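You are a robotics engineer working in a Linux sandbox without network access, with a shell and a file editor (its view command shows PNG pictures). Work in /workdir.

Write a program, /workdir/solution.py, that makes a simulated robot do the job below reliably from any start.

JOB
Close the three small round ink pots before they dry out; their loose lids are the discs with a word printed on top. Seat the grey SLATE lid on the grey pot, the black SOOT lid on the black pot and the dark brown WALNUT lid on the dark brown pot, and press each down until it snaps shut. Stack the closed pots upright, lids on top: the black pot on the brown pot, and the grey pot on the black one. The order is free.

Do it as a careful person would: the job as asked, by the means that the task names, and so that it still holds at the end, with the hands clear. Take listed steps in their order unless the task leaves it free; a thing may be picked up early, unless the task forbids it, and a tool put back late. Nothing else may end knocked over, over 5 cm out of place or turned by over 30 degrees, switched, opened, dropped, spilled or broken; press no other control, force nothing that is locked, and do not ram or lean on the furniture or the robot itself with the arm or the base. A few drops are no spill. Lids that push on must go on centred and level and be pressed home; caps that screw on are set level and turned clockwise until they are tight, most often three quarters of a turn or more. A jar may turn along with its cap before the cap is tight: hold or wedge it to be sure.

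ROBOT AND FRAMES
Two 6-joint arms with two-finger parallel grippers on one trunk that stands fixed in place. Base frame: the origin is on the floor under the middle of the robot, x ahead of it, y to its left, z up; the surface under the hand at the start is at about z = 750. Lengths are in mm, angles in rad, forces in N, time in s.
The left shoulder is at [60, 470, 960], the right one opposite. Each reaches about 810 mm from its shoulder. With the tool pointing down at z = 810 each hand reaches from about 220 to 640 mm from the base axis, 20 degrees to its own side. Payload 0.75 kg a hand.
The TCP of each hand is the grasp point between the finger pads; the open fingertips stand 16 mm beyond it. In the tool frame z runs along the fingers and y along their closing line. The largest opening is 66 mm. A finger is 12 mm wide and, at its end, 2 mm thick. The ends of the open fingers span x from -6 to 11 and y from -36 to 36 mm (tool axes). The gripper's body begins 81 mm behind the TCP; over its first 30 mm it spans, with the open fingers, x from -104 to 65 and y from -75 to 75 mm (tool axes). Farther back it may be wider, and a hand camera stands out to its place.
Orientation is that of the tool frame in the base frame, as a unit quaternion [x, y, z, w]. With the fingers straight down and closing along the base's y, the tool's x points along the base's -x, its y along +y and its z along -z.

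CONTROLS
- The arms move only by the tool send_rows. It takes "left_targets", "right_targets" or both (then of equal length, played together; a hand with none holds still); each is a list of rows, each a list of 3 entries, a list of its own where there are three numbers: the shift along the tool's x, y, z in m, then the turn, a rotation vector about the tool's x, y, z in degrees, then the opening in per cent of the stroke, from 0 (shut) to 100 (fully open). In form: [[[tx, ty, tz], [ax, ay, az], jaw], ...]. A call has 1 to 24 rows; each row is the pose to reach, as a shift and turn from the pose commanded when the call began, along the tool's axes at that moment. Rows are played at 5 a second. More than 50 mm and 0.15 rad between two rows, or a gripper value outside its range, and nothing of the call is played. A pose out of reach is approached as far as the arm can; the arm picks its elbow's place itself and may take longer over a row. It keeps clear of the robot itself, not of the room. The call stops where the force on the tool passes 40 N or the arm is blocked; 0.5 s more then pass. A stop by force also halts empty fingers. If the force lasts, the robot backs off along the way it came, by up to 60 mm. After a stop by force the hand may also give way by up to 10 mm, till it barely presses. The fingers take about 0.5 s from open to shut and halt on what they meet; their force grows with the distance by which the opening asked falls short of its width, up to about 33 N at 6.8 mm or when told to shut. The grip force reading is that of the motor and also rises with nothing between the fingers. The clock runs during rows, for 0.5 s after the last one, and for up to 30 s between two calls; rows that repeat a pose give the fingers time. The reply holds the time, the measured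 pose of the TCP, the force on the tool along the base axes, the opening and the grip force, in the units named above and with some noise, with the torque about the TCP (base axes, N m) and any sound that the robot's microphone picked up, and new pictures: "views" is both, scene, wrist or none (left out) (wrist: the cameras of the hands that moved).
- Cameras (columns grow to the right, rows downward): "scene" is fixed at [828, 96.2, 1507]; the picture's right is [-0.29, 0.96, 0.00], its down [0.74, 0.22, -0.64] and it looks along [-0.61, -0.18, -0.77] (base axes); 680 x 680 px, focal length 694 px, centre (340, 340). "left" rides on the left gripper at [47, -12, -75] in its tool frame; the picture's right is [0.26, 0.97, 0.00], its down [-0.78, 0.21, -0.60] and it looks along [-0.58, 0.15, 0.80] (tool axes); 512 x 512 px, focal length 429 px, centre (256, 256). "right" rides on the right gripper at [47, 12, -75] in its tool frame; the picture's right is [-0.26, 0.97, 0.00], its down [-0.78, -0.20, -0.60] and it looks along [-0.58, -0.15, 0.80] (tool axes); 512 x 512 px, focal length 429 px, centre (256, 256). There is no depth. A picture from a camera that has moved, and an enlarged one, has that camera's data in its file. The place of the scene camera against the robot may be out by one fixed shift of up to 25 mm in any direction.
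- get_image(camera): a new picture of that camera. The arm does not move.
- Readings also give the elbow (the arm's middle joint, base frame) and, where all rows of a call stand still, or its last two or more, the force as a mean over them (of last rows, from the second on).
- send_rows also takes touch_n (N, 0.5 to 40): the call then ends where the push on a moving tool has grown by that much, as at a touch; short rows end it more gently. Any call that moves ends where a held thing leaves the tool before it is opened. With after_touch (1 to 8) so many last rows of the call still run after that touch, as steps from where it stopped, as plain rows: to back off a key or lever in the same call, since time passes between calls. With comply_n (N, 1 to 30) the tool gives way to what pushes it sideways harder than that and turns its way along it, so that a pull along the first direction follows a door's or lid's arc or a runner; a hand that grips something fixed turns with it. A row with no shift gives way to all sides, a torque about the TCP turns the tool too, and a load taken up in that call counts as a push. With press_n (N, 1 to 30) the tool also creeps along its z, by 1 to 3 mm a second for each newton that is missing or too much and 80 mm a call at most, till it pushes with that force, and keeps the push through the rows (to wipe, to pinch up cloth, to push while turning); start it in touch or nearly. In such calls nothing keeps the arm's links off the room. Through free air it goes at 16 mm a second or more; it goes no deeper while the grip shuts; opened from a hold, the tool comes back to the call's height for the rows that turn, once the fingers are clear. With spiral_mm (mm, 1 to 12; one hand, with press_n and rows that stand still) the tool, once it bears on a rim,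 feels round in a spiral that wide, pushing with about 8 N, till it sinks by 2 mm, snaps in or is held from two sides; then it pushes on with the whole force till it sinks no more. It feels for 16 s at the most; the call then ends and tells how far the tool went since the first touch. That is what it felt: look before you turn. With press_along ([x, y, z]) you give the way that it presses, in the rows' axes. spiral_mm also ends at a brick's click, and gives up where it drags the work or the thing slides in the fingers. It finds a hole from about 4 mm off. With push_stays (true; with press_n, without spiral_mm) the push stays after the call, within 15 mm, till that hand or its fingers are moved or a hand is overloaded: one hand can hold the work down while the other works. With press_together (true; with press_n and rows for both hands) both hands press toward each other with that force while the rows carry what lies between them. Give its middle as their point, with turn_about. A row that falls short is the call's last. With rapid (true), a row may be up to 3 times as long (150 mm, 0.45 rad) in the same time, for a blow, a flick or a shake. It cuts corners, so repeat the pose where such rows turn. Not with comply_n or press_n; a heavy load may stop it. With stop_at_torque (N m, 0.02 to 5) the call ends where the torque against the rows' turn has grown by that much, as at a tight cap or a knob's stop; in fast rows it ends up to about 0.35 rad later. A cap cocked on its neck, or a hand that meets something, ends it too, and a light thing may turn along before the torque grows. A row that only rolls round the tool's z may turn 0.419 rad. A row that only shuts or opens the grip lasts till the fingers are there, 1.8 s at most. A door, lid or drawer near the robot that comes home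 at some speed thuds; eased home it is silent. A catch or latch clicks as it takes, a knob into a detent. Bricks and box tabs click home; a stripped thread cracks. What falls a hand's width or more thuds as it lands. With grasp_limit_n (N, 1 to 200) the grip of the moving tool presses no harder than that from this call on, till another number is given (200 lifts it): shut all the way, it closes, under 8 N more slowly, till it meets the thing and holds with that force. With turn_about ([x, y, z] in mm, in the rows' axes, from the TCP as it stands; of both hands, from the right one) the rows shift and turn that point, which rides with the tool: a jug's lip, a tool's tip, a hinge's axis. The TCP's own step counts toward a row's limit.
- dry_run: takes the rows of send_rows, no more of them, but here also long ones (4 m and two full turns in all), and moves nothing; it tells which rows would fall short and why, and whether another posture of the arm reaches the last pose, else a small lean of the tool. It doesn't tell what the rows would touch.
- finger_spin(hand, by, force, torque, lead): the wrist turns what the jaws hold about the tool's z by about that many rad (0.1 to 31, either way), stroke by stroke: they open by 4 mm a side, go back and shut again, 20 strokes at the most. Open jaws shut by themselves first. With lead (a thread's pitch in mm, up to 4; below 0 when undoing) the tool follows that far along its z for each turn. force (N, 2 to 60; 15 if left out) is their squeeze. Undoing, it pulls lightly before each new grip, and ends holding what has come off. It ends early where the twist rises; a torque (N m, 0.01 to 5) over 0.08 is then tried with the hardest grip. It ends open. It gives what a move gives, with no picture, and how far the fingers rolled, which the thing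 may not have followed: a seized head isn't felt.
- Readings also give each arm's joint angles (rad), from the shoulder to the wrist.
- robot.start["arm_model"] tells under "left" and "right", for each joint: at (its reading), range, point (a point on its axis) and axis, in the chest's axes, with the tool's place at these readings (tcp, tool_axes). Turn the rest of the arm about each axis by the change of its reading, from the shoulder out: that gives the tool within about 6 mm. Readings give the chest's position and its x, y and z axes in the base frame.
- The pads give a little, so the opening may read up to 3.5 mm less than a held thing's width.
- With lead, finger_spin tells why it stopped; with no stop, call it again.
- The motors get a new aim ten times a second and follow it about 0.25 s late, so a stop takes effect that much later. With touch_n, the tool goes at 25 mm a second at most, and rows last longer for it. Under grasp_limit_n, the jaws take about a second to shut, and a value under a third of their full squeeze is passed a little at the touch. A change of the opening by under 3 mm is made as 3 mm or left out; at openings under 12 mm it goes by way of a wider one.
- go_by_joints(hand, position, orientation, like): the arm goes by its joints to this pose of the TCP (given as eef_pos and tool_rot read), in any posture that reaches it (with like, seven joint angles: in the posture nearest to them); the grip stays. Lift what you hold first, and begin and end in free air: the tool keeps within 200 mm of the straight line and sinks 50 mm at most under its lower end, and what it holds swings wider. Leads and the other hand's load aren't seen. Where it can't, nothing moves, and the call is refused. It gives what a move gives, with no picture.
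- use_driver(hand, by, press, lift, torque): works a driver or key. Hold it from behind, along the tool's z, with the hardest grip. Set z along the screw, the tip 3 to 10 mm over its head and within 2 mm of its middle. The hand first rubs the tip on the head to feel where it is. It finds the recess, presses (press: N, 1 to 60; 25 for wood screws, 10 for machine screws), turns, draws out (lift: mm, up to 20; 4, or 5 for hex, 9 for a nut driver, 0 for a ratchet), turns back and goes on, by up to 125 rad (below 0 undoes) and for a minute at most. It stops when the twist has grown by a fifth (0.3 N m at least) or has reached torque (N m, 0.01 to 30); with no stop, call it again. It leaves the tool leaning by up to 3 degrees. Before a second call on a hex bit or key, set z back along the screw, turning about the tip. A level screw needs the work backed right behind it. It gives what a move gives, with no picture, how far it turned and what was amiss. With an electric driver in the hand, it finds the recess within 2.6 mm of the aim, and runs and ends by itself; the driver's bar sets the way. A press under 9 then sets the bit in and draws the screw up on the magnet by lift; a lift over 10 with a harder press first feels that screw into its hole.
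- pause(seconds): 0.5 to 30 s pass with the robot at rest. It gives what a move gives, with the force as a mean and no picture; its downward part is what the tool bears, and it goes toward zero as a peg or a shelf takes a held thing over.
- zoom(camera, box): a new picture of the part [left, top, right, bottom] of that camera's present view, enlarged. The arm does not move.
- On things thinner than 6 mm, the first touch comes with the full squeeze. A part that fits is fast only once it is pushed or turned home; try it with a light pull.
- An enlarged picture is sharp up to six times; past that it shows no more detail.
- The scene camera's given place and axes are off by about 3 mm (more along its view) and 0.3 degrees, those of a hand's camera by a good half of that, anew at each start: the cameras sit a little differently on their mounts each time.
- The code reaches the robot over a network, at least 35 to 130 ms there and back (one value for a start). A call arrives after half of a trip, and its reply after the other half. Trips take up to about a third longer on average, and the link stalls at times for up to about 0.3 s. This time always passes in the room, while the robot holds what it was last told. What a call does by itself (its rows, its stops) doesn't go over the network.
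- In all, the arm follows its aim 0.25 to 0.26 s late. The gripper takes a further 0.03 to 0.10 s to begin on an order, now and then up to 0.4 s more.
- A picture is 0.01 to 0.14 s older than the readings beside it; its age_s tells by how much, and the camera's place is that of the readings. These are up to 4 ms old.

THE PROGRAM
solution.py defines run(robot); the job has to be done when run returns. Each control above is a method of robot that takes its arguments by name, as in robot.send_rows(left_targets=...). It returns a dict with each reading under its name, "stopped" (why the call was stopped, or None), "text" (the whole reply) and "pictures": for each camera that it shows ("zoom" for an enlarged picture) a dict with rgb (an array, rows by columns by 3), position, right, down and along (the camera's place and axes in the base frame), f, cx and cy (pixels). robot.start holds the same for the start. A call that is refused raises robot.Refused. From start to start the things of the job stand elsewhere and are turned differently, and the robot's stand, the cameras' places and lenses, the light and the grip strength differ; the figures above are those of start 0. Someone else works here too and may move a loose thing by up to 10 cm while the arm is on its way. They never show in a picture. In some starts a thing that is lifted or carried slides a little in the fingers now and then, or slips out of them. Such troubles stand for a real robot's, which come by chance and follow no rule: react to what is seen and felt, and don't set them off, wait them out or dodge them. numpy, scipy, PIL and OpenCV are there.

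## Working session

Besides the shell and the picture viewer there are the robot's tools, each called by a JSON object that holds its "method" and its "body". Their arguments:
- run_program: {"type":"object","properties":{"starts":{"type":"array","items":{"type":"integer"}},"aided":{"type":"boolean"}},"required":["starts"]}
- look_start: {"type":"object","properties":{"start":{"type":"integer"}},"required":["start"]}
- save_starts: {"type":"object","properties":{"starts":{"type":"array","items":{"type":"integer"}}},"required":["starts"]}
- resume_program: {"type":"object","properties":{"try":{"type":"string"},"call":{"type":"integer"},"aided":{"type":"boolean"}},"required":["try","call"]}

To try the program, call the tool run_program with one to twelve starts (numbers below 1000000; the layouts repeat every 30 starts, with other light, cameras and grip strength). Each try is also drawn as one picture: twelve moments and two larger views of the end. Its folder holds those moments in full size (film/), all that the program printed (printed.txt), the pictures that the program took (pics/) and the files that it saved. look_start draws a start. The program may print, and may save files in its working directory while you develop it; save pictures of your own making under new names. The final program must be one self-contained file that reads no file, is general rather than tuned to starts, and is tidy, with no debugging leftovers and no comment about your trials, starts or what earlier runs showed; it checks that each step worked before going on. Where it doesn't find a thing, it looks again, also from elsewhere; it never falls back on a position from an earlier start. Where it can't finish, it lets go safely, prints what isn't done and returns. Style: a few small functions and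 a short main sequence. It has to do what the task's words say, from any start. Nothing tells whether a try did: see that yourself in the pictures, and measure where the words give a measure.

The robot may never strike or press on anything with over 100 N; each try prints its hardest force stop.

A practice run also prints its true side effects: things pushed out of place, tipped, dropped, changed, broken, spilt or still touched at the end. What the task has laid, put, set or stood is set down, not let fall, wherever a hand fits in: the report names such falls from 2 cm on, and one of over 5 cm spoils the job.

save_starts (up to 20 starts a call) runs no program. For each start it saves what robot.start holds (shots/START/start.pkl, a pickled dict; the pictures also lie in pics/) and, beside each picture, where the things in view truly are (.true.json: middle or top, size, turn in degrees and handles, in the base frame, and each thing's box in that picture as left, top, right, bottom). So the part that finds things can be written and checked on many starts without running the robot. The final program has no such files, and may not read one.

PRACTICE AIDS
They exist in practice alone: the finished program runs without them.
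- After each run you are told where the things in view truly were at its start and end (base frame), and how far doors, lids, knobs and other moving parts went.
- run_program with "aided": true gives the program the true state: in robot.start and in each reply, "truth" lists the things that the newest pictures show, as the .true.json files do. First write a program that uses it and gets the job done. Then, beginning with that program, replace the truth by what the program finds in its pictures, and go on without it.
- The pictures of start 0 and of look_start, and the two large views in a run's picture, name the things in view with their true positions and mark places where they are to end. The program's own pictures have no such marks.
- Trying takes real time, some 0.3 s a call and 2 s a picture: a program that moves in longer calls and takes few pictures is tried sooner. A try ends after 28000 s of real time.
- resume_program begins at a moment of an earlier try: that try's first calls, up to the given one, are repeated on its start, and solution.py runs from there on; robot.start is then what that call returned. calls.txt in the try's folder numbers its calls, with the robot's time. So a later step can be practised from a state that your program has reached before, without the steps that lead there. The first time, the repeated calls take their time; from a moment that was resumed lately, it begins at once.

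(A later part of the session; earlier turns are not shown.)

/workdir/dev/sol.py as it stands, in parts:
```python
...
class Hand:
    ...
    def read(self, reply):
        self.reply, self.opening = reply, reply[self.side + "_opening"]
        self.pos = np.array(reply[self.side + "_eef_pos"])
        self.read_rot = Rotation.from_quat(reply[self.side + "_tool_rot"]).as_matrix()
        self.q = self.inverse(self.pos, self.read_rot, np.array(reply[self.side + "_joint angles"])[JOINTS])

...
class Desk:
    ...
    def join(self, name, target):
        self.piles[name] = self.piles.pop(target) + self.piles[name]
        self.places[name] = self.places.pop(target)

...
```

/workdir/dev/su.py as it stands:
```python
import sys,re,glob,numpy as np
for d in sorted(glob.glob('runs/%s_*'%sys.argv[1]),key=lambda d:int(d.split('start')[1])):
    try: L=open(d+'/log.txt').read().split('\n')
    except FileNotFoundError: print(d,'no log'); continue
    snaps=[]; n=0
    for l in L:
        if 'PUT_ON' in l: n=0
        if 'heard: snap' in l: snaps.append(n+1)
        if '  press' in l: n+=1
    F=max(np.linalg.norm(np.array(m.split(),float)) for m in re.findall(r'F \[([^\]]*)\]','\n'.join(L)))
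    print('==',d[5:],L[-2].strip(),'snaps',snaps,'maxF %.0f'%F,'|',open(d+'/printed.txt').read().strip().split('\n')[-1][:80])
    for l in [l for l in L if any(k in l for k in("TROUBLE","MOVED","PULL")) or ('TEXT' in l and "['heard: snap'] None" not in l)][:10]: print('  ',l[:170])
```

{"method": "run_program", "body": {"starts": [28,13,3], "aided": true}}

```text
start 28: the program ran to its end; ended at 286 s after 226 calls; force stops 0; side effects: none; picture: runs/024_start28/film.png
truly, at the start (base frame, mm): walnut ink pot middle [509.0, -18.0, 758.0], turned -78.0 degrees; soot ink pot middle [503.0, -85.0, 759.0], turned 30.0 degrees; slate ink pot middle [483.0, -201.0, 757.0], turned 174.0 degrees; walnut ink pot lid middle [410.0, 90.0, 753.0], turned -90.0 degrees; soot ink pot lid middle [410.0, -50.0, 753.0], turned -90.0 degrees; slate ink pot lid middle [410.0, -190.0, 753.0], turned -90.0 degrees; washi tape roll middle [460.0, -310.0, 757.0], turned -90.0 degrees; chipboard card middle [645.0, 245.0, 750.0], turned -87.0 degrees; album tie middle [693.0, 131.0, 752.0]; journal card middle [685.0, 29.0, 766.0], turned 114.0 degrees; red album page middle [694.0, 13.0, 766.0], turned to 180.5 degrees (shut 0.0, open 180.0); album tie middle [712.0, 123.0, 752.0]; album cover middle [692.0, 13.0, 756.0], turned to 180.5 degrees (shut 0.0, open 180.0); chipboard tag middle [635.0, 380.0, 750.0], turned -2.0 degrees; album tie middle [709.0, -257.0, 753.0]; chipboard card middle [740.0, 250.0, 750.0], turned -94.0 degrees
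truly, at the end (base frame, mm): walnut ink pot middle [507.0, -21.0, 758.0], turned -77.0 degrees; soot ink pot middle [509.0, -19.0, 777.0], turned 33.0 degrees; slate ink pot middle [510.0, -20.0, 795.0], turned -174.0 degrees; walnut ink pot lid middle [507.0, -21.0, 764.0], turned -102.0 degrees; soot ink pot lid middle [509.0, -19.0, 784.0], turned -97.0 degrees; washi tape roll middle [460.0, -310.0, 757.0], turned -90.0 degrees; rubber stamp middle [625.0, -575.0, 764.0], turned -84.0 degrees
truly, parts that move: red album page turns from 0 (shut) to 180 (open) degrees: 180.5 at the start, 180.5 to 180.5 on the way, 180.5 at the end; album cover turns from 0 (shut) to 180 (open) degrees: 180.5 at the start, 180.5 to 180.5 on the way, 180.5 at the end; striped album page turns from 0 (shut) to 180 (open) degrees: -0 at the start, -0 to -0 on the way, -0 at the end; olive album page turns from 0 (shut) to 180 (open) degrees: -0 at the start, -0 to -0 on the way, -0 at the end; brown album page turns from 0 (shut) to 180 (open) degrees: -0 at the start, -0 to -0 on the way, -0 at the end
The pots are closed and stacked.

start 13: the program ran to its end; ended at 296 s after 228 calls; force stops 0; side effects: none; picture: runs/024_start13/film.png
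truly, at the start (base frame, mm): walnut ink pot middle [510.0, 3.0, 758.0], turned 158.0 degrees; soot ink pot middle [428.0, -116.0, 759.0], turned -153.0 degrees; slate ink pot middle [540.0, -120.0, 757.0], turned -170.0 degrees; walnut ink pot lid middle [410.0, 90.0, 753.0], turned -90.0 degrees; soot ink pot lid middle [410.0, -50.0, 753.0], turned -90.0 degrees; slate ink pot lid middle [410.0, -190.0, 753.0], turned -90.0 degrees; washi tape roll middle [460.0, -310.0, 757.0], turned -90.0 degrees; album tie middle [709.0, -257.0, 753.0]; chipboard card middle [645.0, 245.0, 750.0], turned -87.0 degrees; journal card middle [685.0, 29.0, 766.0], turned 114.0 degrees; red album page middle [694.0, 13.0, 766.0], turned to 180.5 degrees (shut 0.0, open 180.0); album tie middle [693.0, 131.0, 752.0]; album cover middle [692.0, 13.0, 756.0], turned to 180.5 degrees (shut 0.0, open 180.0); album tie middle [728.0, -280.0, 753.0]; striped album page middle [760.0, -133.0, 782.0], turned to -0.0 degrees (shut 0.0, open 180.0); olive album page middle [757.0, -133.0, 773.0], turned to -0.0 degrees (shut 0.0, open 180.0)
truly, at the end (base frame, mm): walnut ink pot middle [510.0, 3.0, 758.0], turned 158.0 degrees; soot ink pot middle [511.0, 2.0, 777.0], turned -171.0 degrees; slate ink pot middle [511.0, 2.0, 795.0], turned -160.0 degrees; walnut ink pot lid middle [510.0, 3.0, 764.0], turned -87.0 degrees; soot ink pot lid middle [511.0, 2.0, 784.0], turned -114.0 degrees; washi tape roll middle [460.0, -310.0, 757.0], turned -90.0 degrees; rubber stamp middle [625.0, -575.0, 764.0], turned -84.0 degrees
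truly, parts that move: red album page turns from 0 (shut) to 180 (open) degrees: 180.5 at the start, 180.5 to 180.5 on the way, 180.5 at the end; album cover turns from 0 (shut) to 180 (open) degrees: 180.5 at the start, 180.5 to 180.5 on the way, 180.5 at the end; striped album page turns from 0 (shut) to 180 (open) degrees: -0 at the start, -0 to -0 on the way, -0 at the end; olive album page turns from 0 (shut) to 180 (open) degrees: -0 at the start, -0 to -0 on the way, -0 at the end; brown album page turns from 0 (shut) to 180 (open) degrees: -0 at the start, -0 to -0 on the way, -0 at the end
The pots are closed and stacked.

start 3: the program ran to its end; ended at 406 s after 296 calls; force stops 0; side effects: none; picture: runs/024_start3/film.png
truly, at the start (base frame, mm): walnut ink pot middle [443.0, -49.0, 758.0], turned 147.0 degrees; soot ink pot middle [337.0, 14.0, 759.0], turned -66.0 degrees; slate ink pot middle [475.0, -289.0, 757.0], turned 122.0 degrees; walnut ink pot lid middle [360.0, 90.0, 753.0], turned -90.0 degrees; soot ink pot lid middle [360.0, -50.0, 753.0], turned -90.0 degrees; washi tape roll middle [410.0, -310.0, 757.0], turned -90.0 degrees; slate ink pot lid middle [360.0, -190.0, 753.0], turned -90.0 degrees; journal card middle [635.0, 29.0, 766.0], turned 114.0 degrees; red album page middle [644.0, 13.0, 766.0], turned to 180.5 degrees (shut 0.0, open 180.0); album tie middle [643.0, 131.0, 752.0]; chipboard card middle [595.0, 245.0, 750.0], turned -87.0 degrees; album cover middle [642.0, 13.0, 756.0], turned to 180.5 degrees (shut 0.0, open 180.0); album tie middle [659.0, -257.0, 753.0]; album tie middle [662.0, 123.0, 752.0]; album tie middle [678.0, -280.0, 753.0]; grid craft mat middle [709.0, -279.0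, 751.0], turned -90.0 degrees
truly, at the end (base frame, mm): walnut ink pot middle [434.0, 44.0, 758.0], turned 142.0 degrees; soot ink pot middle [433.0, 44.0, 777.0], turned -55.0 degrees; slate ink pot middle [432.0, 44.0, 795.0], turned 142.0 degrees; walnut ink pot lid middle [434.0, 44.0, 764.0], turned -87.0 degrees; soot ink pot lid middle [433.0, 44.0, 784.0], turned -74.0 degrees; washi tape roll middle [410.0, -310.0, 757.0], turned -90.0 degrees; rubber stamp middle [575.0, -575.0, 764.0], turned -84.0 degrees; rubber stamp middle [635.0, -572.0, 764.0], turned -95.0 degrees; slate ink pot lid middle [432.0, 44.0, 800.0], turned -89.0 degrees
truly, parts that move: red album page turns from 0 (shut) to 180 (open) degrees: 180.5 at the start, 180.5 to 180.5 on the way, 180.5 at the end; album cover turns from 0 (shut) to 180 (open) degrees: 180.5 at the start, 180.5 to 180.5 on the way, 180.5 at the end; striped album page turns from 0 (shut) to 180 (open) degrees: -0 at the start, -0 to -0 on the way, -0 at the end; olive album page turns from 0 (shut) to 180 (open) degrees: -0 at the start, -0 to -0 on the way, -0 at the end; brown album page turns from 0 (shut) to 180 (open) degrees: -0 at the start, -0 to -0 on the way, -0 at the end
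Trouble: it is not where it was
Trouble: the walnut pot is not where it was
The pots are closed and stacked.
```

```bash
cd /workdir; cp dev/sol.py dev/sol_v24.py; python3 dev/su.py 024; cat > dev/st.py <<'E'
import sys,re,glob,numpy as np
# per put_on: under-view scores, approaches, last tilt / offset / height
for d in sorted(glob.glob('runs/%s_*'%sys.argv[1]),key=lambda d:int(d.split('start')[1])):
    t=open(d+'/log.txt').read(); out=[]
    for seg in t.split('PUT_ON')[1:]:
        seg=seg.split('FREE_HANDS')[0]; L=seg.split('\n')
        su=[l.split()[-1][1:] for l in L if 'fit sight_under' in l]
        lo=[l for l in L if ' lower ' in l]
        i=[k for k,l in enumerate(L) if ' lower ' in l]
        re_=sum(' move ' in l for l in L[i[0]:i[-1]]) if i else -1
        m=re.findall(r'\(\[([-\d.]+), ([-\d.]+)\], \[([-\d.]+), ([-\d.]+)\], (\d+)\)',lo[-1]) if lo else []
        x=''
        if len(m)==2:
            a,b=np.array(m,float); x='off%.0f t%d'%(np.hypot(*(a-b)[:2]),a[4])
        out.append('%s n%d%s %s'%('/'.join(su),len(lo),'R'*re_,x))
    print(d[9:],' | '.join(out))
E
python3 dev/st.py 024
```

```text
== 024_start3 405.9 #296 END cpu 138.50 snaps [1, 1, 1] maxF 33 | The pots are closed and stacked.
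     58.2 #26 MOVED walnut ink pot [443.0, -49.0, 758.0] [436.0, 44.0, 758.0]
     58.2 #27 TROUBLE in sight : it is not where it was
     74.8 #43 TROUBLE in inspect : the walnut pot is not where it was
== 024_start13 295.5 #228 END cpu 72.23 snaps [1, 1, 1] maxF 33 | The pots are closed and stacked.
== 024_start28 285.9 #226 END cpu 72.17 snaps [1, 1, 1] maxF 32 | The pots are closed and stacked.
start3 .46 n12RR off1 t1 | .55 n5 off3 t2 | .47 n5 off1 t2 | .41 n6R off1 t1 | .58 n4 off1 t1
start13 .45 n6 off0 t1 | .55 n5 off1 t1 | .55 n5 off0 t1 | .63 n4 off1 t1 | .63 n4 off1 t1
start28 .59 n4 off1 t1 | .52 n9R off0 t2 | .43 n4 off0 t1 | .49 n3 off1 t1 | .62 n4 off1 t0
```

```bash
cd /workdir; awk '/PUT_ON/{c++} c==2' runs/024_start3/log.txt | sed '/FREE_HANDS/q' | grep -v "  load" | cut -c1-190 | tail -22; grep -h "fit sight_under" runs/024_*/log.txt | cut -c1-120; ls runs/024_start3/*sight* | tr '\n' ' ' | sed 's/runs.024_start3.//g'
```

```text
 193.9 #126 SIGHT_UNDER right soot lid soot pot
 193.9 #126 CARRY right soot lid [344.3   8.6 785.6]
 195.6 #127   move right [354.  -23.5 798.4] err [-0.  -0.4  1.5] q5 1.22 F [-13. -20.   1.] open 42.50 ([348.0, -19.0], [782.0, 791.0], 1) ([337.0, 14.0], [750.0, 768.0], 0)
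 197.4 #128   move right [345.8  11.2 802. ] err [ 0.8 -0.1 -0.2] q5 1.34 F [-14. -25.   0.] open 42.50 ([340.0, 16.0], [784.0, 792.0], 1) ([337.0, 14.0], [750.0, 768.0], 0)
 197.4 #129    fit check_load h7 [345.    8.5 785.5] d [-0.  -0.   0.1] tilt [0.  0.3] score 0.77
 197.4 #129    fit sight_under h18 [342.9   6.3 749.4] d [ 0.1  0.4 -0.2] tilt [-0.1 -0. ] score 0.55
 199.2 #130   lower right [345.4  10.4 795.7] err [1.  1.2 0.3] rot [ 0.1 -0.1  0.1] F [4. 5. 4.] ([340.0, 17.0], [778.0, 786.0], 1) ([337.0, 14.0], [750.0, 768.0], 0)
 199.2 #131    fit check_load h7 [344.8   9.1 779.6] d [ 0.  0. -0.] tilt [-0.1 -0.2] score 0.78
 200.8 #132   lower right [344.9   9.6 790.8] err [-0.4 -1.3 -2.2] rot [-0.3  0.2  0.1] F [5. 8. 5.] ([338.0, 14.0], [771.0, 779.0], 1) ([337.0, 14.0], [750.0, 768.0], 0)
 200.8 #133    fit check_load h7 [342.8   5.6 772.2] d [-0. -0. -0.] tilt [0.1 0.3] score 0.75
 202.4 #134   lower right [344.6   9.1 787.8] err [-0.4 -0.8  0.4] rot [-0.3  0.1  0.1] F [-2. -6.  4.] ([338.0, 14.0], [771.0, 778.0], 1) ([337.0, 14.0], [750.0, 768.0], 0)
 202.4 #135    fit check_load h7 [342.5   5.6 771.9] d [-0.  0.  0.] tilt [0.1 0.3] score 0.73
 204.0 #136   lower right [344.5   8.9 785.8] err [-0.4  0.9  0.3] rot [ 0.2  0.  -0.2] F [-2. -5.  5.] ([337.0, 15.0], [768.0, 777.0], 1) ([337.0, 14.0], [750.0, 768.0], 0)
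 204.0 #137    fit check_load h7 [342.4   7.3 769.7] d [-0. -0. -0.] tilt [ 0.  -0.2] score 0.76
 205.6 #138   lower right [344.5   8.9 780.8] err [0.7 1.3 3.4] rot [ 0.5 -0.4  0.1] F [-6. -9.  6.] ([339.0, 16.0], [767.0, 775.0], 2) ([337.0, 14.0], [750.0, 768.0], 0)
 205.6 #139    fit check_load h7 [343.7   7.8 767.7] d [ 0.   0.  -0.1] tilt [-0.6 -0.8] score 0.75
 209.1 #140 TEXT ['heard: snap'] None
 209.1 #140   press [343.2   5.9 763.3] F [-4. -7.  3.] ([338.0, 14.0], [762.0, 771.0], 2) ([338.0, 14.0], [750.0, 768.0], 0)
 211.1 #141   grip 56.00 55.80 0.00
 212.6 #142   move right [344.9   8.4 814.9] err [-0.2 -1.1 -5.1] q5 1.33 F [-1. -4. -8.] open 55.80 ([338.0, 14.0], [763.0, 770.0], 0) ([338.0, 14.0], [750.0, 768.0], 0)
 212.6 #143    fit sight h20 [343.7   5.9 750.1] d [ 0.  -0.4  0.7] tilt [0.2 0.7] score 0.61
 212.6 #143 FREE_HANDS
  47.0 #34    fit sight_under h16 [513.    5.8 750.9] d [ 0.2  0.3 -0. ] tilt [-0.1  0. ] score 0.45
 132.8 #92    fit sight_under h18 [ 431.2 -119.9  748.2] d [-0.4  0.2 -0.1] tilt [-0.   0.1] score 0.55
 182.9 #133    fit sight_under h14 [ 543.  -122.5  747.9] d [ 0.   0.4 -0. ] tilt [-0.  0.] score 0.55
 231.5 #174    fit sight_under h18 [514.5   0.2 747. ] d [ 0.2  0.2 -0.3] tilt [-0.1  0. ] score 0.63
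 272.8 #212    fit sight_under h38 [515.   -0.2 747.5] d [-0.1 -0.2  0.2] tilt [-0.3 -0.1] score 0.63
  49.9 #33    fit sight_under h16 [512.2 -22.  749.3] d [-0.  -0.3 -0.4] tilt [-0.2  0.1] score 0.59
 130.0 #86    fit sight_under h18 [504.8 -87.6 750. ] d [ 0.2  0.  -0.4] tilt [-0.1 -0. ] score 0.52
 186.8 #136    fit sight_under h14 [ 484.1 -203.4  749.9] d [ 0.   0.2 -0.3] tilt [-0.   0.1] score 0.43
 228.5 #174    fit sight_under h18 [510.6 -23.6 750.3] d [ 0.2  0.1 -0.4] tilt [-0.1  0.1] score 0.49
 269.2 #211    fit sight_under h38 [511.2 -22.3 750.7] d [ 0.1 -0.3  0.2] tilt [-0.1  0. ] score 0.62
 130.8 #71    fit sight_under h16 [435.5  38.  747. ] d [-0.1  0.  -0.2] tilt [0. 0.] score 0.46
 197.4 #129    fit sight_under h18 [342.9   6.3 749.4] d [ 0.1  0.4 -0.2] tilt [-0.1 -0. ] score 0.55
 277.6 #188    fit sight_under h14 [ 476.4 -293.1  749.6] d [0.  0.3 0.1] tilt [-0.   0.1] score 0.47
 327.1 #231    fit sight_under h18 [435.3  37.  747.8] d [-0.1  0.5 -0.3] tilt [0. 0.] score 0.41
 383.9 #280    fit sight_under h38 [438.8  38.  748.2] d [-0.2 -0.1  0.1] tilt [-0.  -0.2] score 0.58
f027_sight.jpg f054_sight.jpg f056_sight.jpg f058_sight.jpg f060_sight.jpg f062_sight.jpg f064_sight.jpg f071_sight.jpg f101_sight.jpg f113_sight.jpg f115_sight.jpg f117_sight.jpg f119_sight.jpg f121_sight.jpg f123_sight.jpg f129_sight.jpg f143_sight.jpg f170_sight.jpg f172_sight.jpg f174_sight.jpg f176_sight.jpg f178_sight.jpg f180_sight.jpg f188_sight.jpg f202_sight.jpg f212_sight.jpg f214_sight.jpg f216_sight.jpg f218_sight.jpg f220_sight.jpg f222_sight.jpg f224_sight.jpg f231_sight.jpg f247_sight.jpg f257_sight.jpg f259_sight.jpg f261_sight.jpg f263_sight.jpg f265_sight.jpg f267_sight.jpg f280_sight.jpg f291_sight.jpg 
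```

{"method": "run_program", "body": {"starts": [1,2,4,7,8,9,10,11,12,14], "aided": true}}

```text
start 1: the program ran to its end; ended at 420 s after 309 calls; force stops 0; side effects: none; picture: runs/025_start1/film.png
truly, at the start (base frame, mm): walnut ink pot middle [448.0, 108.0, 758.0], turned -86.0 degrees; soot ink pot middle [383.0, 7.0, 759.0], turned -163.0 degrees; slate ink pot middle [426.0, -182.0, 757.0], turned -55.0 degrees; walnut ink pot lid middle [310.0, 90.0, 753.0], turned -90.0 degrees; soot ink pot lid middle [310.0, -50.0, 753.0], turned -90.0 degrees; slate ink pot lid middle [310.0, -190.0, 753.0], turned -90.0 degrees; washi tape roll middle [360.0, -310.0, 757.0], turned -90.0 degrees; album tie middle [609.0, -257.0, 753.0]; album tie middle [628.0, -280.0, 753.0]; striped album page middle [660.0, -133.0, 782.0], turned to -0.0 degrees (shut 0.0, open 180.0); olive album page middle [657.0, -133.0, 773.0], turned to -0.0 degrees (shut 0.0, open 180.0); lace tag middle [667.0, -122.0, 785.0], turned -44.0 degrees; brown album page middle [658.0, -133.0, 764.0], turned to -0.0 degrees (shut 0.0, open 180.0); paper bag album middle [656.0, -130.0, 767.0], turned -66.0 degrees; grid craft mat middle [659.0, -279.0, 751.0], turned -90.0 degrees; floral pull-out card middle [704.0, -212.0, 785.0], turned -66.0 degrees
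truly, at the end (base frame, mm): walnut ink pot middle [449.0, 109.0, 758.0], turned -85.0 degrees; soot ink pot middle [449.0, 109.0, 777.0], turned -151.0 degrees; slate ink pot middle [448.0, 109.0, 795.0], turned -11.0 degrees; walnut ink pot lid middle [449.0, 109.0, 764.0], turned -77.0 degrees; soot ink pot lid middle [449.0, 109.0, 784.0], turned -80.0 degrees; washi tape roll middle [360.0, -310.0, 757.0], turned -90.0 degrees; colored pencil middle [335.0, 634.0, 753.0], turned -117.0 degrees; chipboard tag middle [535.0, 380.0, 750.0], turned -2.0 degrees; torn blotted tag middle [528.0, 515.0, 750.0], turned -76.0 degrees; rubber stamp middle [525.0, -575.0, 764.0], turned -84.0 degrees; colored pencil middle [348.0, 701.0, 753.0], turned -103.0 degrees; chipboard card middle [545.0, 245.0, 750.0], turned -87.0 degrees; rubber stamp middle [585.0, -572.0, 764.0], turned -95.0 degrees; colored pencil middle [356.0, 744.0, 753.0], turned -97.0 degrees; slate ink pot lid middle [448.0, 109.0, 800.0], turned -55.0 degrees; chipboard tag middle [645.0, 380.0, 750.0], turned 3.0 degrees
truly, parts that move: striped album page turns from 0 (shut) to 180 (open) degrees: -0 at the start, -0 to -0 on the way, -0 at the end; olive album page turns from 0 (shut) to 180 (open) degrees: -0 at the start, -0 to -0 on the way, -0 at the end; brown album page turns from 0 (shut) to 180 (open) degrees: -0 at the start, -0 to -0 on the way, -0 at the end; red album page turns from 0 (shut) to 180 (open) degrees: 180.5 at the start, 180.5 to 180.5 on the way, 180.5 at the end; album cover turns from 0 (shut) to 180 (open) degrees: 180.5 at the start, 180.5 to 180.5 on the way, 180.5 at the end; hole punch lever turns from 0 (shut) to 22 (open) degrees: -0 at the start, -0 to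 -0 on the way, -0 at the end
The pots are closed and stacked.

start 2: the program ran to its end; ended at 400 s after 286 calls; force stops 0; side effects: none; picture: runs/025_start2/film.png
truly, at the start (base frame, mm): walnut ink pot middle [489.0, 76.0, 758.0], turned -99.0 degrees; soot ink pot middle [490.0, 4.0, 759.0], turned 150.0 degrees; slate ink pot middle [458.0, -197.0, 757.0], turned 160.0 degrees; walnut ink pot lid middle [360.0, 140.0, 753.0], turned -90.0 degrees; soot ink pot lid middle [360.0, 0.0, 753.0], turned -90.0 degrees; slate ink pot lid middle [360.0, -140.0, 753.0], turned -90.0 degrees; washi tape roll middle [410.0, -260.0, 757.0], turned -90.0 degrees; journal card middle [635.0, 79.0, 766.0], turned 114.0 degrees; chipboard card middle [595.0, 295.0, 750.0], turned -87.0 degrees; red album page middle [644.0, 63.0, 766.0], turned to 180.5 degrees (shut 0.0, open 180.0); album tie middle [659.0, -207.0, 753.0]; album tie middle [643.0, 181.0, 752.0]; album cover middle [642.0, 63.0, 756.0], turned to 180.5 degrees (shut 0.0, open 180.0)
truly, at the end (base frame, mm): walnut ink pot middle [489.0, 77.0, 758.0], turned -99.0 degrees; soot ink pot middle [489.0, 76.0, 777.0], turned 162.0 degrees; slate ink pot middle [488.0, 77.0, 795.0], turned -162.0 degrees; walnut ink pot lid middle [489.0, 77.0, 764.0], turned -86.0 degrees; soot ink pot lid middle [489.0, 76.0, 784.0], turned -76.0 degrees; washi tape roll middle [410.0, -260.0, 757.0], turned -90.0 degrees; rubber stamp middle [575.0, -525.0, 764.0], turned -84.0 degrees; rubber stamp middle [635.0, -522.0, 764.0], turned -95.0 degrees; slate ink pot lid middle [488.0, 77.0, 800.0], turned -66.0 degrees
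truly, parts that move: red album page turns from 0 (shut) to 180 (open) degrees: 180.5 at the start, 180.5 to 180.5 on the way, 180.5 at the end; album cover turns from 0 (shut) to 180 (open) degrees: 180.5 at the start, 180.5 to 180.5 on the way, 180.5 at the end; striped album page turns from 0 (shut) to 180 (open) degrees: -0 at the start, -0 to -0 on the way, -0 at the end; olive album page turns from 0 (shut) to 180 (open) degrees: -0 at the start, -0 to -0 on the way, -0 at the end; brown album page turns from 0 (shut) to 180 (open) degrees: -0 at the start, -0 to -0 on the way, -0 at the end
Trouble: it is not where it was
Trouble: the soot pot is not where it was
The pots are closed and stacked.

start 4: the program ran to its end; ended at 370 s after 276 calls; force stops 0; side effects: none; picture: runs/025_start4/film.png
truly, at the start (base frame, mm): walnut ink pot middle [363.0, 214.0, 758.0], turned 140.0 degrees; soot ink pot middle [373.0, 56.0, 759.0], turned -106.0 degrees; slate ink pot middle [445.0, -110.0, 757.0], turned 172.0 degrees; walnut ink pot lid middle [310.0, 140.0, 753.0], turned -90.0 degrees; soot ink pot lid middle [310.0, 0.0, 753.0], turned -90.0 degrees; slate ink pot lid middle [310.0, -140.0, 753.0], turned -90.0 degrees; washi tape roll middle [360.0, -260.0, 757.0], turned -90.0 degrees; chipboard card middle [545.0, 295.0, 750.0], turned -87.0 degrees; album tie middle [593.0, 181.0, 752.0]; album tie middle [612.0, 173.0, 752.0]; journal card middle [585.0, 79.0, 766.0], turned 114.0 degrees; chipboard tag middle [535.0, 430.0, 750.0], turned -2.0 degrees; red album page middle [594.0, 63.0, 766.0], turned to 180.5 degrees (shut 0.0, open 180.0); album tie middle [609.0, -207.0, 753.0]; album cover middle [592.0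, 63.0, 756.0], turned to 180.5 degrees (shut 0.0, open 180.0); striped album page middle [660.0, -83.0, 782.0], turned to -0.0 degrees (shut 0.0, open 180.0)
truly, at the end (base frame, mm): walnut ink pot middle [361.0, 215.0, 758.0], turned 140.0 degrees; soot ink pot middle [362.0, 214.0, 777.0], turned -94.0 degrees; slate ink pot middle [364.0, 215.0, 795.0], turned -147.0 degrees; walnut ink pot lid middle [361.0, 215.0, 764.0], turned -77.0 degrees; soot ink pot lid middle [362.0, 214.0, 784.0], turned -68.0 degrees; slate ink pot lid middle [364.0, 215.0, 800.0], turned -59.0 degrees; washi tape roll middle [360.0, -260.0, 757.0], turned -90.0 degrees; rubber stamp middle [525.0, -525.0, 764.0], turned -84.0 degrees; chipboard card middle [545.0, 295.0, 750.0], turned -87.0 degrees; rubber stamp middle [585.0, -522.0, 764.0], turned -95.0 degrees; chipboard card middle [640.0, 300.0, 750.0], turned -94.0 degrees; ink pad lid middle [675.0, -525.0, 764.0], turned -90.0 degrees; album tie middle [609.0, -207.0, 753.0]
truly, parts that move: red album page turns from 0 (shut) to 180 (open) degrees: 180.5 at the start, 180.5 to 180.5 on the way, 180.5 at the end; album cover turns from 0 (shut) to 180 (open) degrees: 180.5 at the start, 180.5 to 180.5 on the way, 180.5 at the end; striped album page turns from 0 (shut) to 180 (open) degrees: -0 at the start, -0 to -0 on the way, -0 at the end; embosser crank turns from 0 (shut) to 1800 (open) degrees: 0 at the start, 0 to 0 on the way, 0 at the end; olive album page turns from 0 (shut) to 180 (open) degrees: -0 at the start, -0 to -0 on the way, -0 at the end; brown album page turns from 0 (shut) to 180 (open) degrees: -0 at the start, -0 to -0 on the way, -0 at the end
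The pots are closed and stacked.

start 7: the program ran to its end; ended at 361 s after 262 calls; force stops 0; side effects: none; picture: runs/025_start7/film.png
truly, at the start (base frame, mm): walnut ink pot middle [558.0, 136.0, 758.0], turned 92.0 degrees; soot ink pot middle [483.0, 27.0, 759.0], turned 15.0 degrees; slate ink pot middle [433.0, -122.0, 757.0], turned -145.0 degrees; walnut ink pot lid middle [410.0, 90.0, 753.0], turned -90.0 degrees; soot ink pot lid middle [410.0, -50.0, 753.0], turned -90.0 degrees; slate ink pot lid middle [410.0, -190.0, 753.0], turned -90.0 degrees; washi tape roll middle [460.0, -310.0, 757.0], turned -90.0 degrees; chipboard card middle [645.0, 245.0, 750.0], turned -87.0 degrees; chipboard tag middle [635.0, 380.0, 750.0], turned -2.0 degrees; album tie middle [693.0, 131.0, 752.0]; journal card middle [685.0, 30.0, 766.0], turned 114.0 degrees; red album page middle [694.0, 13.0, 766.0], turned to 180.5 degrees (shut 0.0, open 180.0); album tie middle [709.0, -257.0, 753.0]; album cover middle [692.0, 13.0, 756.0], turned to 180.5 degrees (shut 0.0, open 180.0); album tie middle [712.0, 124.0, 752.0]; striped album page middle [760.0, -133.0, 782.0], turned to -0.0 degrees (shut 0.0, open 180.0)
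truly, at the end (base frame, mm): walnut ink pot middle [557.0, 137.0, 758.0], turned 92.0 degrees; soot ink pot middle [558.0, 136.0, 777.0], turned 28.0 degrees; slate ink pot middle [557.0, 137.0, 795.0], turned -114.0 degrees; walnut ink pot lid middle [557.0, 137.0, 764.0], turned -75.0 degrees; soot ink pot lid middle [558.0, 136.0, 784.0], turned -68.0 degrees; rubber stamp middle [625.0, -575.0, 764.0], turned -84.0 degrees; slate ink pot lid middle [557.0, 137.0, 800.0], turned -54.0 degrees
truly, parts that move: red album page turns from 0 (shut) to 180 (open) degrees: 180.5 at the start, 180.5 to 180.5 on the way, 180.5 at the end; album cover turns from 0 (shut) to 180 (open) degrees: 180.5 at the start, 180.5 to 180.5 on the way, 180.5 at the end; striped album page turns from 0 (shut) to 180 (open) degrees: -0 at the start, -0 to -0 on the way, -0 at the end; olive album page turns from 0 (shut) to 180 (open) degrees: -0 at the start, -0 to -0 on the way, -0 at the end; brown album page turns from 0 (shut) to 180 (open) degrees: -0 at the start, -0 to -0 on the way, -0 at the end
The pots are closed and stacked.

start 8: the program ran to its end; ended at 311 s after 234 calls; force stops 0; side effects: none; picture: runs/025_start8/film.png
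truly, at the start (base frame, mm): walnut ink pot middle [468.0, 15.0, 758.0], turned -9.0 degrees; soot ink pot middle [465.0, -69.0, 759.0], turned 68.0 degrees; slate ink pot middle [512.0, -254.0, 757.0], turned -68.0 degrees; walnut ink pot lid middle [360.0, 90.0, 753.0], turned -90.0 degrees; soot ink pot lid middle [360.0, -50.0, 753.0], turned -90.0 degrees; slate ink pot lid middle [360.0, -190.0, 753.0], turned -90.0 degrees; washi tape roll middle [410.0, -310.0, 757.0], turned -90.0 degrees; journal card middle [635.0, 29.0, 766.0], turned 114.0 degrees; red album page middle [644.0, 13.0, 766.0], turned to 180.5 degrees (shut 0.0, open 180.0); album cover middle [642.0, 13.0, 756.0], turned to 180.5 degrees (shut 0.0, open 180.0); album tie middle [643.0, 131.0, 752.0]; album tie middle [662.0, 123.0, 752.0]; chipboard card middle [595.0, 245.0, 750.0], turned -87.0 degrees; lace tag middle [717.0, -122.0, 785.0], turned -44.0 degrees; striped album page middle [710.0, -133.0, 782.0], turned to -0.0 degrees (shut 0.0, open 180.0); olive album page middle [707.0, -133.0, 773.0], turned to -0.0 degrees (shut 0.0, open 180.0)
truly, at the end (base frame, mm): walnut ink pot middle [467.0, 15.0, 758.0], turned -9.0 degrees; soot ink pot middle [468.0, 14.0, 777.0], turned 79.0 degrees; slate ink pot middle [467.0, 14.0, 795.0], turned -43.0 degrees; walnut ink pot lid middle [467.0, 15.0, 764.0], turned -86.0 degrees; soot ink pot lid middle [468.0, 14.0, 784.0], turned -93.0 degrees; washi tape roll middle [410.0, -310.0, 757.0], turned -90.0 degrees; rubber stamp middle [575.0, -575.0, 764.0], turned -84.0 degrees; rubber stamp middle [635.0, -572.0, 764.0], turned -95.0 degrees
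truly, parts that move: red album page turns from 0 (shut) to 180 (open) degrees: 180.5 at the start, 180.5 to 180.5 on the way, 180.5 at the end; album cover turns from 0 (shut) to 180 (open) degrees: 180.5 at the start, 180.5 to 180.5 on the way, 180.5 at the end; striped album page turns from 0 (shut) to 180 (open) degrees: -0 at the start, -0 to -0 on the way, -0 at the end; olive album page turns from 0 (shut) to 180 (open) degrees: -0 at the start, -0 to -0 on the way, -0 at the end; brown album page turns from 0 (shut) to 180 (open) degrees: -0 at the start, -0 to -0 on the way, -0 at the end
The pots are closed and stacked.

start 9: the program ran to its end; ended at 331 s after 250 calls; force stops 0; side effects: none; picture: runs/025_start9/film.png
truly, at the start (base frame, mm): walnut ink pot middle [382.0, 25.0, 758.0], turned 62.0 degrees; soot ink pot middle [456.0, -91.0, 759.0], turned 128.0 degrees; slate ink pot middle [344.0, -284.0, 757.0], turned 49.0 degrees; walnut ink pot lid middle [360.0, 90.0, 753.0], turned -90.0 degrees; soot ink pot lid middle [360.0, -50.0, 753.0], turned -90.0 degrees; washi tape roll middle [410.0, -310.0, 757.0], turned -90.0 degrees; slate ink pot lid middle [360.0, -190.0, 753.0], turned -90.0 degrees; album tie middle [659.0, -257.0, 753.0]; album tie middle [678.0, -280.0, 753.0]; journal card middle [635.0, 29.0, 766.0], turned 114.0 degrees; red album page middle [644.0, 13.0, 766.0], turned to 180.5 degrees (shut 0.0, open 180.0); album cover middle [642.0, 13.0, 756.0], turned to 180.5 degrees (shut 0.0, open 180.0); album tie middle [643.0, 131.0, 752.0]; chipboard card middle [595.0, 245.0, 750.0], turned -87.0 degrees; grid craft mat middle [709.0, -279.0, 751.0], turned -90.0 degrees; album tie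 middle [662.0, 123.0, 752.0]
truly, at the end (base frame, mm): walnut ink pot middle [382.0, 24.0, 758.0], turned 61.0 degrees; soot ink pot middle [380.0, 23.0, 777.0], turned 141.0 degrees; slate ink pot middle [381.0, 23.0, 795.0], turned 75.0 degrees; walnut ink pot lid middle [382.0, 24.0, 764.0], turned -93.0 degrees; soot ink pot lid middle [380.0, 23.0, 784.0], turned -87.0 degrees; washi tape roll middle [410.0, -310.0, 757.0], turned -90.0 degrees; rubber stamp middle [575.0, -575.0, 764.0], turned -84.0 degrees; rubber stamp middle [635.0, -572.0, 764.0], turned -95.0 degrees
truly, parts that move: red album page turns from 0 (shut) to 180 (open) degrees: 180.5 at the start, 180.5 to 180.5 on the way, 180.5 at the end; album cover turns from 0 (shut) to 180 (open) degrees: 180.5 at the start, 180.5 to 180.5 on the way, 180.5 at the end; striped album page turns from 0 (shut) to 180 (open) degrees: -0 at the start, -0 to -0 on the way, -0 at the end; olive album page turns from 0 (shut) to 180 (open) degrees: -0 at the start, -0 to -0 on the way, -0 at the end; brown album page turns from 0 (shut) to 180 (open) degrees: -0 at the start, -0 to -0 on the way, -0 at the end
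The pots are closed and stacked.

start 10: the program ran to its end; ended at 388 s after 292 calls; force stops 0; side effects: none; picture: runs/025_start10/film.png
truly, at the start (base frame, mm): walnut ink pot middle [339.0, 206.0, 758.0], turned -44.0 degrees; soot ink pot middle [471.0, -28.0, 759.0], turned -57.0 degrees; slate ink pot middle [506.0, -106.0, 757.0], turned -67.0 degrees; walnut ink pot lid middle [360.0, 140.0, 753.0], turned -90.0 degrees; soot ink pot lid middle [360.0, 0.0, 753.0], turned -90.0 degrees; slate ink pot lid middle [360.0, -140.0, 753.0], turned -90.0 degrees; washi tape roll middle [410.0, -260.0, 757.0], turned -90.0 degrees; journal card middle [635.0, 79.0, 766.0], turned 114.0 degrees; red album page middle [644.0, 63.0, 766.0], turned to 180.5 degrees (shut 0.0, open 180.0); chipboard card middle [595.0, 295.0, 750.0], turned -87.0 degrees; album cover middle [642.0, 63.0, 756.0], turned to 180.5 degrees (shut 0.0, open 180.0); album tie middle [643.0, 181.0, 752.0]; album tie middle [659.0, -207.0, 753.0]; album tie middle [662.0, 173.0, 752.0]
truly, at the end (base frame, mm): walnut ink pot middle [338.0, 206.0, 758.0], turned -44.0 degrees; soot ink pot middle [337.0, 206.0, 777.0], turned -128.0 degrees; slate ink pot middle [335.0, 206.0, 795.0], turned -34.0 degrees; walnut ink pot lid middle [338.0, 206.0, 764.0], turned -86.0 degrees; soot ink pot lid middle [337.0, 206.0, 784.0], turned -173.0 degrees; slate ink pot lid middle [335.0, 206.0, 800.0], turned -65.0 degrees; washi tape roll middle [410.0, -260.0, 757.0], turned -90.0 degrees; rubber stamp middle [575.0, -525.0, 764.0], turned -84.0 degrees; chipboard card middle [595.0, 295.0, 750.0], turned -87.0 degrees; rubber stamp middle [635.0, -522.0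, 764.0], turned -95.0 degrees
truly, parts that move: red album page turns from 0 (shut) to 180 (open) degrees: 180.5 at the start, 180.5 to 180.5 on the way, 180.5 at the end; album cover turns from 0 (shut) to 180 (open) degrees: 180.5 at the start, 180.5 to 180.5 on the way, 180.5 at the end; olive album page turns from 0 (shut) to 180 (open) degrees: -0 at the start, -0 to -0 on the way, -0 at the end; striped album page turns from 0 (shut) to 180 (open) degrees: -0 at the start, -0 to -0 on the way, -0 at the end; brown album page turns from 0 (shut) to 180 (open) degrees: -0 at the start, -0 to -0 on the way, -0 at the end
The pots are closed and stacked.

start 11: the program ran to its end; ended at 362 s after 255 calls; force stops 0; side effects: none; picture: runs/025_start11/film.png
truly, at the start (base frame, mm): walnut ink pot middle [452.0, 48.0, 758.0], turned 107.0 degrees; soot ink pot middle [445.0, -34.0, 759.0], turned -156.0 degrees; slate ink pot middle [481.0, -319.0, 757.0], turned 139.0 degrees; walnut ink pot lid middle [360.0, 90.0, 753.0], turned -90.0 degrees; soot ink pot lid middle [360.0, -50.0, 753.0], turned -90.0 degrees; washi tape roll middle [410.0, -310.0, 757.0], turned -90.0 degrees; slate ink pot lid middle [360.0, -190.0, 753.0], turned -90.0 degrees; album tie middle [659.0, -257.0, 753.0]; journal card middle [635.0, 30.0, 766.0], turned 114.0 degrees; album tie middle [678.0, -280.0, 753.0]; red album page middle [644.0, 13.0, 766.0], turned to 180.5 degrees (shut 0.0, open 180.0); album cover middle [642.0, 13.0, 756.0], turned to 180.5 degrees (shut 0.0, open 180.0); chipboard card middle [595.0, 245.0, 750.0], turned -87.0 degrees; album tie middle [643.0, 131.0, 752.0]; album tie middle [662.0, 124.0, 752.0];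 grid craft mat middle [709.0, -279.0, 751.0], turned -90.0 degrees
truly, at the end (base frame, mm): walnut ink pot middle [452.0, 49.0, 758.0], turned 109.0 degrees; soot ink pot middle [452.0, 50.0, 777.0], turned -151.0 degrees; slate ink pot middle [455.0, 52.0, 795.0], turned -138.0 degrees; walnut ink pot lid middle [452.0, 49.0, 764.0], turned -86.0 degrees; soot ink pot lid middle [452.0, 50.0, 784.0], turned -91.0 degrees; washi tape roll middle [410.0, -310.0, 757.0], turned -90.0 degrees; rubber stamp middle [575.0, -575.0, 764.0], turned -84.0 degrees; chipboard card middle [595.0, 245.0, 750.0], turned -87.0 degrees; rubber stamp middle [635.0, -572.0, 764.0], turned -95.0 degrees; slate ink pot lid middle [455.0, 52.0, 800.0], turned -29.0 degrees
truly, parts that move: red album page turns from 0 (shut) to 180 (open) degrees: 180.5 at the start, 180.5 to 180.5 on the way, 180.5 at the end; album cover turns from 0 (shut) to 180 (open) degrees: 180.5 at the start, 180.5 to 180.5 on the way, 180.5 at the end; striped album page turns from 0 (shut) to 180 (open) degrees: -0 at the start, -0 to -0 on the way, -0 at the end; olive album page turns from 0 (shut) to 180 (open) degrees: -0 at the start, -0 to -0 on the way, -0 at the end; brown album page turns from 0 (shut) to 180 (open) degrees: -0 at the start, -0 to -0 on the way, -0 at the end
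The pots are closed and stacked.

start 12: the program ran to its end; ended at 377 s after 284 calls; force stops 0; side effects: none; picture: runs/025_start12/film.png
truly, at the start (base frame, mm): walnut ink pot middle [543.0, 126.0, 758.0], turned -129.0 degrees; soot ink pot middle [391.0, -69.0, 759.0], turned 7.0 degrees; slate ink pot middle [560.0, -191.0, 757.0], turned 160.0 degrees; walnut ink pot lid middle [410.0, 140.0, 753.0], turned -90.0 degrees; soot ink pot lid middle [410.0, 0.0, 753.0], turned -90.0 degrees; slate ink pot lid middle [410.0, -140.0, 753.0], turned -90.0 degrees; washi tape roll middle [460.0, -260.0, 757.0], turned -90.0 degrees; album tie middle [709.0, -207.0, 753.0]; album tie middle [728.0, -230.0, 753.0]; striped album page middle [760.0, -83.0, 782.0], turned to -0.0 degrees (shut 0.0, open 180.0); olive album page middle [757.0, -83.0, 773.0], turned to -0.0 degrees (shut 0.0, open 180.0); red album page middle [694.0, 63.0, 766.0], turned to 180.5 degrees (shut 0.0, open 180.0); lace tag middle [767.0, -72.0, 785.0], turned -44.0 degrees; journal card middle [685.0, 79.0, 766.0], turned 114.0 degrees; brown album page middle [758.0, -83.0, 764.0], turned to -0.0 degrees (shut 0.0, open 180.0); paper bag album middle [756.0, -80.0, 767.0], turned -66.0 degrees
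truly, at the end (base frame, mm): walnut ink pot middle [540.0, 127.0, 758.0], turned -129.0 degrees; soot ink pot middle [540.0, 127.0, 777.0], turned 30.0 degrees; slate ink pot middle [541.0, 127.0, 795.0], turned -153.0 degrees; walnut ink pot lid middle [540.0, 127.0, 764.0], turned -81.0 degrees; soot ink pot lid middle [540.0, 127.0, 784.0], turned -70.0 degrees; washi tape roll middle [460.0, -260.0, 757.0], turned -90.0 degrees; colored pencil middle [435.0, 684.0, 753.0], turned -117.0 degrees; rubber stamp middle [625.0, -525.0, 764.0], turned -84.0 degrees; chipboard tag middle [635.0, 430.0, 750.0], turned -2.0 degrees; colored pencil middle [448.0, 751.0, 753.0], turned -103.0 degrees; torn blotted tag middle [628.0, 565.0, 750.0], turned -76.0 degrees; slate ink pot lid middle [541.0, 127.0, 800.0], turned -58.0 degrees; chipboard card middle [645.0, 295.0, 750.0], turned -87.0 degrees
truly, parts that move: striped album page turns from 0 (shut) to 180 (open) degrees: -0 at the start, -0 to -0 on the way, -0 at the end; olive album page turns from 0 (shut) to 180 (open) degrees: -0 at the start, -0 to -0 on the way, -0 at the end; red album page turns from 0 (shut) to 180 (open) degrees: 180.5 at the start, 180.5 to 180.5 on the way, 180.5 at the end; brown album page turns from 0 (shut) to 180 (open) degrees: -0 at the start, -0 to -0 on the way, -0 at the end; album cover turns from 0 (shut) to 180 (open) degrees: 180.5 at the start, 180.5 to 180.5 on the way, 180.5 at the end
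The pots are closed and stacked.

start 14: the program ran to its end; ended at 324 s after 238 calls; force stops 0; side effects: none; picture: runs/025_start14/film.png
truly, at the start (base frame, mm): walnut ink pot middle [383.0, 77.0, 758.0], turned -90.0 degrees; soot ink pot middle [491.0, -19.0, 759.0], turned 132.0 degrees; slate ink pot middle [432.0, -148.0, 757.0], turned -19.0 degrees; walnut ink pot lid middle [360.0, 140.0, 753.0], turned -90.0 degrees; soot ink pot lid middle [360.0, 0.0, 753.0], turned -90.0 degrees; slate ink pot lid middle [360.0, -140.0, 753.0], turned -90.0 degrees; washi tape roll middle [410.0, -260.0, 757.0], turned -90.0 degrees; chipboard card middle [595.0, 295.0, 750.0], turned -87.0 degrees; album tie middle [643.0, 181.0, 752.0]; journal card middle [635.0, 80.0, 766.0], turned 114.0 degrees; red album page middle [644.0, 63.0, 766.0], turned to 180.5 degrees (shut 0.0, open 180.0); album tie middle [662.0, 174.0, 752.0]; album cover middle [642.0, 63.0, 756.0], turned to 180.5 degrees (shut 0.0, open 180.0); chipboard tag middle [585.0, 430.0, 750.0], turned -2.0 degrees; chipboard card middle [690.0, 300.0, 750.0], turned -94.0 degrees; album tie middle [659.0, -207.0, 753.0]
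truly, at the end (base frame, mm): walnut ink pot middle [383.0, 78.0, 758.0], turned -90.0 degrees; soot ink pot middle [383.0, 78.0, 776.0], turned 104.0 degrees; slate ink pot middle [384.0, 79.0, 794.0], turned -1.0 degrees; walnut ink pot lid middle [383.0, 78.0, 764.0], turned -92.0 degrees; soot ink pot lid middle [383.0, 78.0, 784.0], turned -60.0 degrees; washi tape roll middle [410.0, -260.0, 757.0], turned -90.0 degrees; rubber stamp middle [575.0, -525.0, 764.0], turned -84.0 degrees; slate ink pot lid middle [384.0, 79.0, 800.0], turned -78.0 degrees; rubber stamp middle [635.0, -522.0, 764.0], turned -95.0 degrees
truly, parts that move: red album page turns from 0 (shut) to 180 (open) degrees: 180.5 at the start, 180.5 to 180.5 on the way, 180.5 at the end; album cover turns from 0 (shut) to 180 (open) degrees: 180.5 at the start, 180.5 to 180.5 on the way, 180.5 at the end; striped album page turns from 0 (shut) to 180 (open) degrees: -0 at the start, -0 to -0 on the way, -0 at the end; olive album page turns from 0 (shut) to 180 (open) degrees: -0 at the start, -0 to -0 on the way, -0 at the end; brown album page turns from 0 (shut) to 180 (open) degrees: -0 at the start, -0 to -0 on the way, -0 at the end
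Trouble: it is not where it was
The pots are closed and stacked.
```

```bash
cd /workdir; python3 dev/su.py 025; python3 dev/st.py 025
```

```text
== 025_start1 420.1 #309 END cpu 115.15 snaps [1, 1, 1] maxF 29 | The pots are closed and stacked.
== 025_start2 400.2 #286 END cpu 115.93 snaps [1, 1, 1] maxF 33 | The pots are closed and stacked.
     87.8 #54 MOVED soot ink pot [490.0, 4.0, 759.0] [427.0, 8.0, 759.0]
     87.8 #55 TROUBLE in sight : it is not where it was
    107.0 #71 TROUBLE in inspect : the soot pot is not where it was
== 025_start4 370.0 #276 END cpu 111.03 snaps [1, 1, 1] maxF 28 | The pots are closed and stacked.
== 025_start7 361.0 #262 END cpu 82.91 snaps [1, 1, 1] maxF 33 | The pots are closed and stacked.
== 025_start8 311.0 #234 END cpu 81.04 snaps [1, 1, 1] maxF 35 | The pots are closed and stacked.
== 025_start9 330.7 #250 END cpu 87.34 snaps [1, 1, 1] maxF 30 | The pots are closed and stacked.
== 025_start10 388.3 #292 END cpu 90.66 snaps [1, 2, 1] maxF 32 | The pots are closed and stacked.
== 025_start11 362.1 #255 END cpu 96.11 snaps [1, 1, 1] maxF 35 | The pots are closed and stacked.
== 025_start12 377.2 #284 END cpu 97.44 snaps [1, 1, 1] maxF 33 | The pots are closed and stacked.
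== 025_start14 324.1 #238 END cpu 97.27 snaps [1, 1, 1] maxF 34 | The pots are closed and stacked.
     88.2 #55 MOVED soot ink pot [491.0, -19.0, 759.0] [463.0, 51.0, 759.0]
     88.2 #56 MOVED soot ink pot [463.0, 51.0, 759.0] [457.0, 65.0, 759.0]
     88.2 #56 TROUBLE in sight : it is not where it was
     91.8 #57 MOVED soot ink pot [457.0, 65.0, 759.0] [454.0, 73.0, 759.0]
start1 .50 n10R off0 t1 | .53 n5 off0 t1 | .42 n7R off0 t2 | .48 n8R off0 t0 | .71 n4 off1 t0
start2 .47 n4 off0 t0 | .46 n8R off0 t0 | .47 n5 off0 t1 | .44 n5 off1 t0 | .61 n3 off1 t1
start4 .54 n5 off1 t2 | .45 n6 off0 t1 | .50 n5 off2 t1 | .53 n5 off1 t1 | .70 n4 off1 t1
start7 .61 n10R off1 t0 | .47 n6 off1 t0 | .44 n5 off1 t1 | .57 n4 off1 t0 | .68 n3 off1 t0
start8 .52 n5 off1 t0 | .54 n4 off2 t1 | .47 n9R off1 t2 | .52 n3 off1 t0 | .59 n4 off1 t1
start9 .47 n12RR off2 t1 | .54 n6 off1 t1 | .50 n5 off0 t1 | .52 n3 off1 t1 | .44 n4 off1 t1
start10 .55 n5 off1 t1 | .59 n11RR off5 t3 | .53 n6 off0 t1 | .54 n5 off1 t1 | .59 n8R off1 t0
start11 .48 n5 off1 t0 | .56 n5 off1 t1 | .46 n5 off0 t1 | .71 n4 off1 t1 | .74 n9R off4 t1
start12 .61 n5 off0 t0 | .55 n5 off1 t0 | .47 n9R off0 t3 | .61 n4 off0 t1 | .59 n4 off1 t0
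start14 .48 n4 off1 t1 | .52 n5 off2 t0 | .44 n4 off2 t2 | .41 n4 off0 t0 | .52 n5 off1 t1
```

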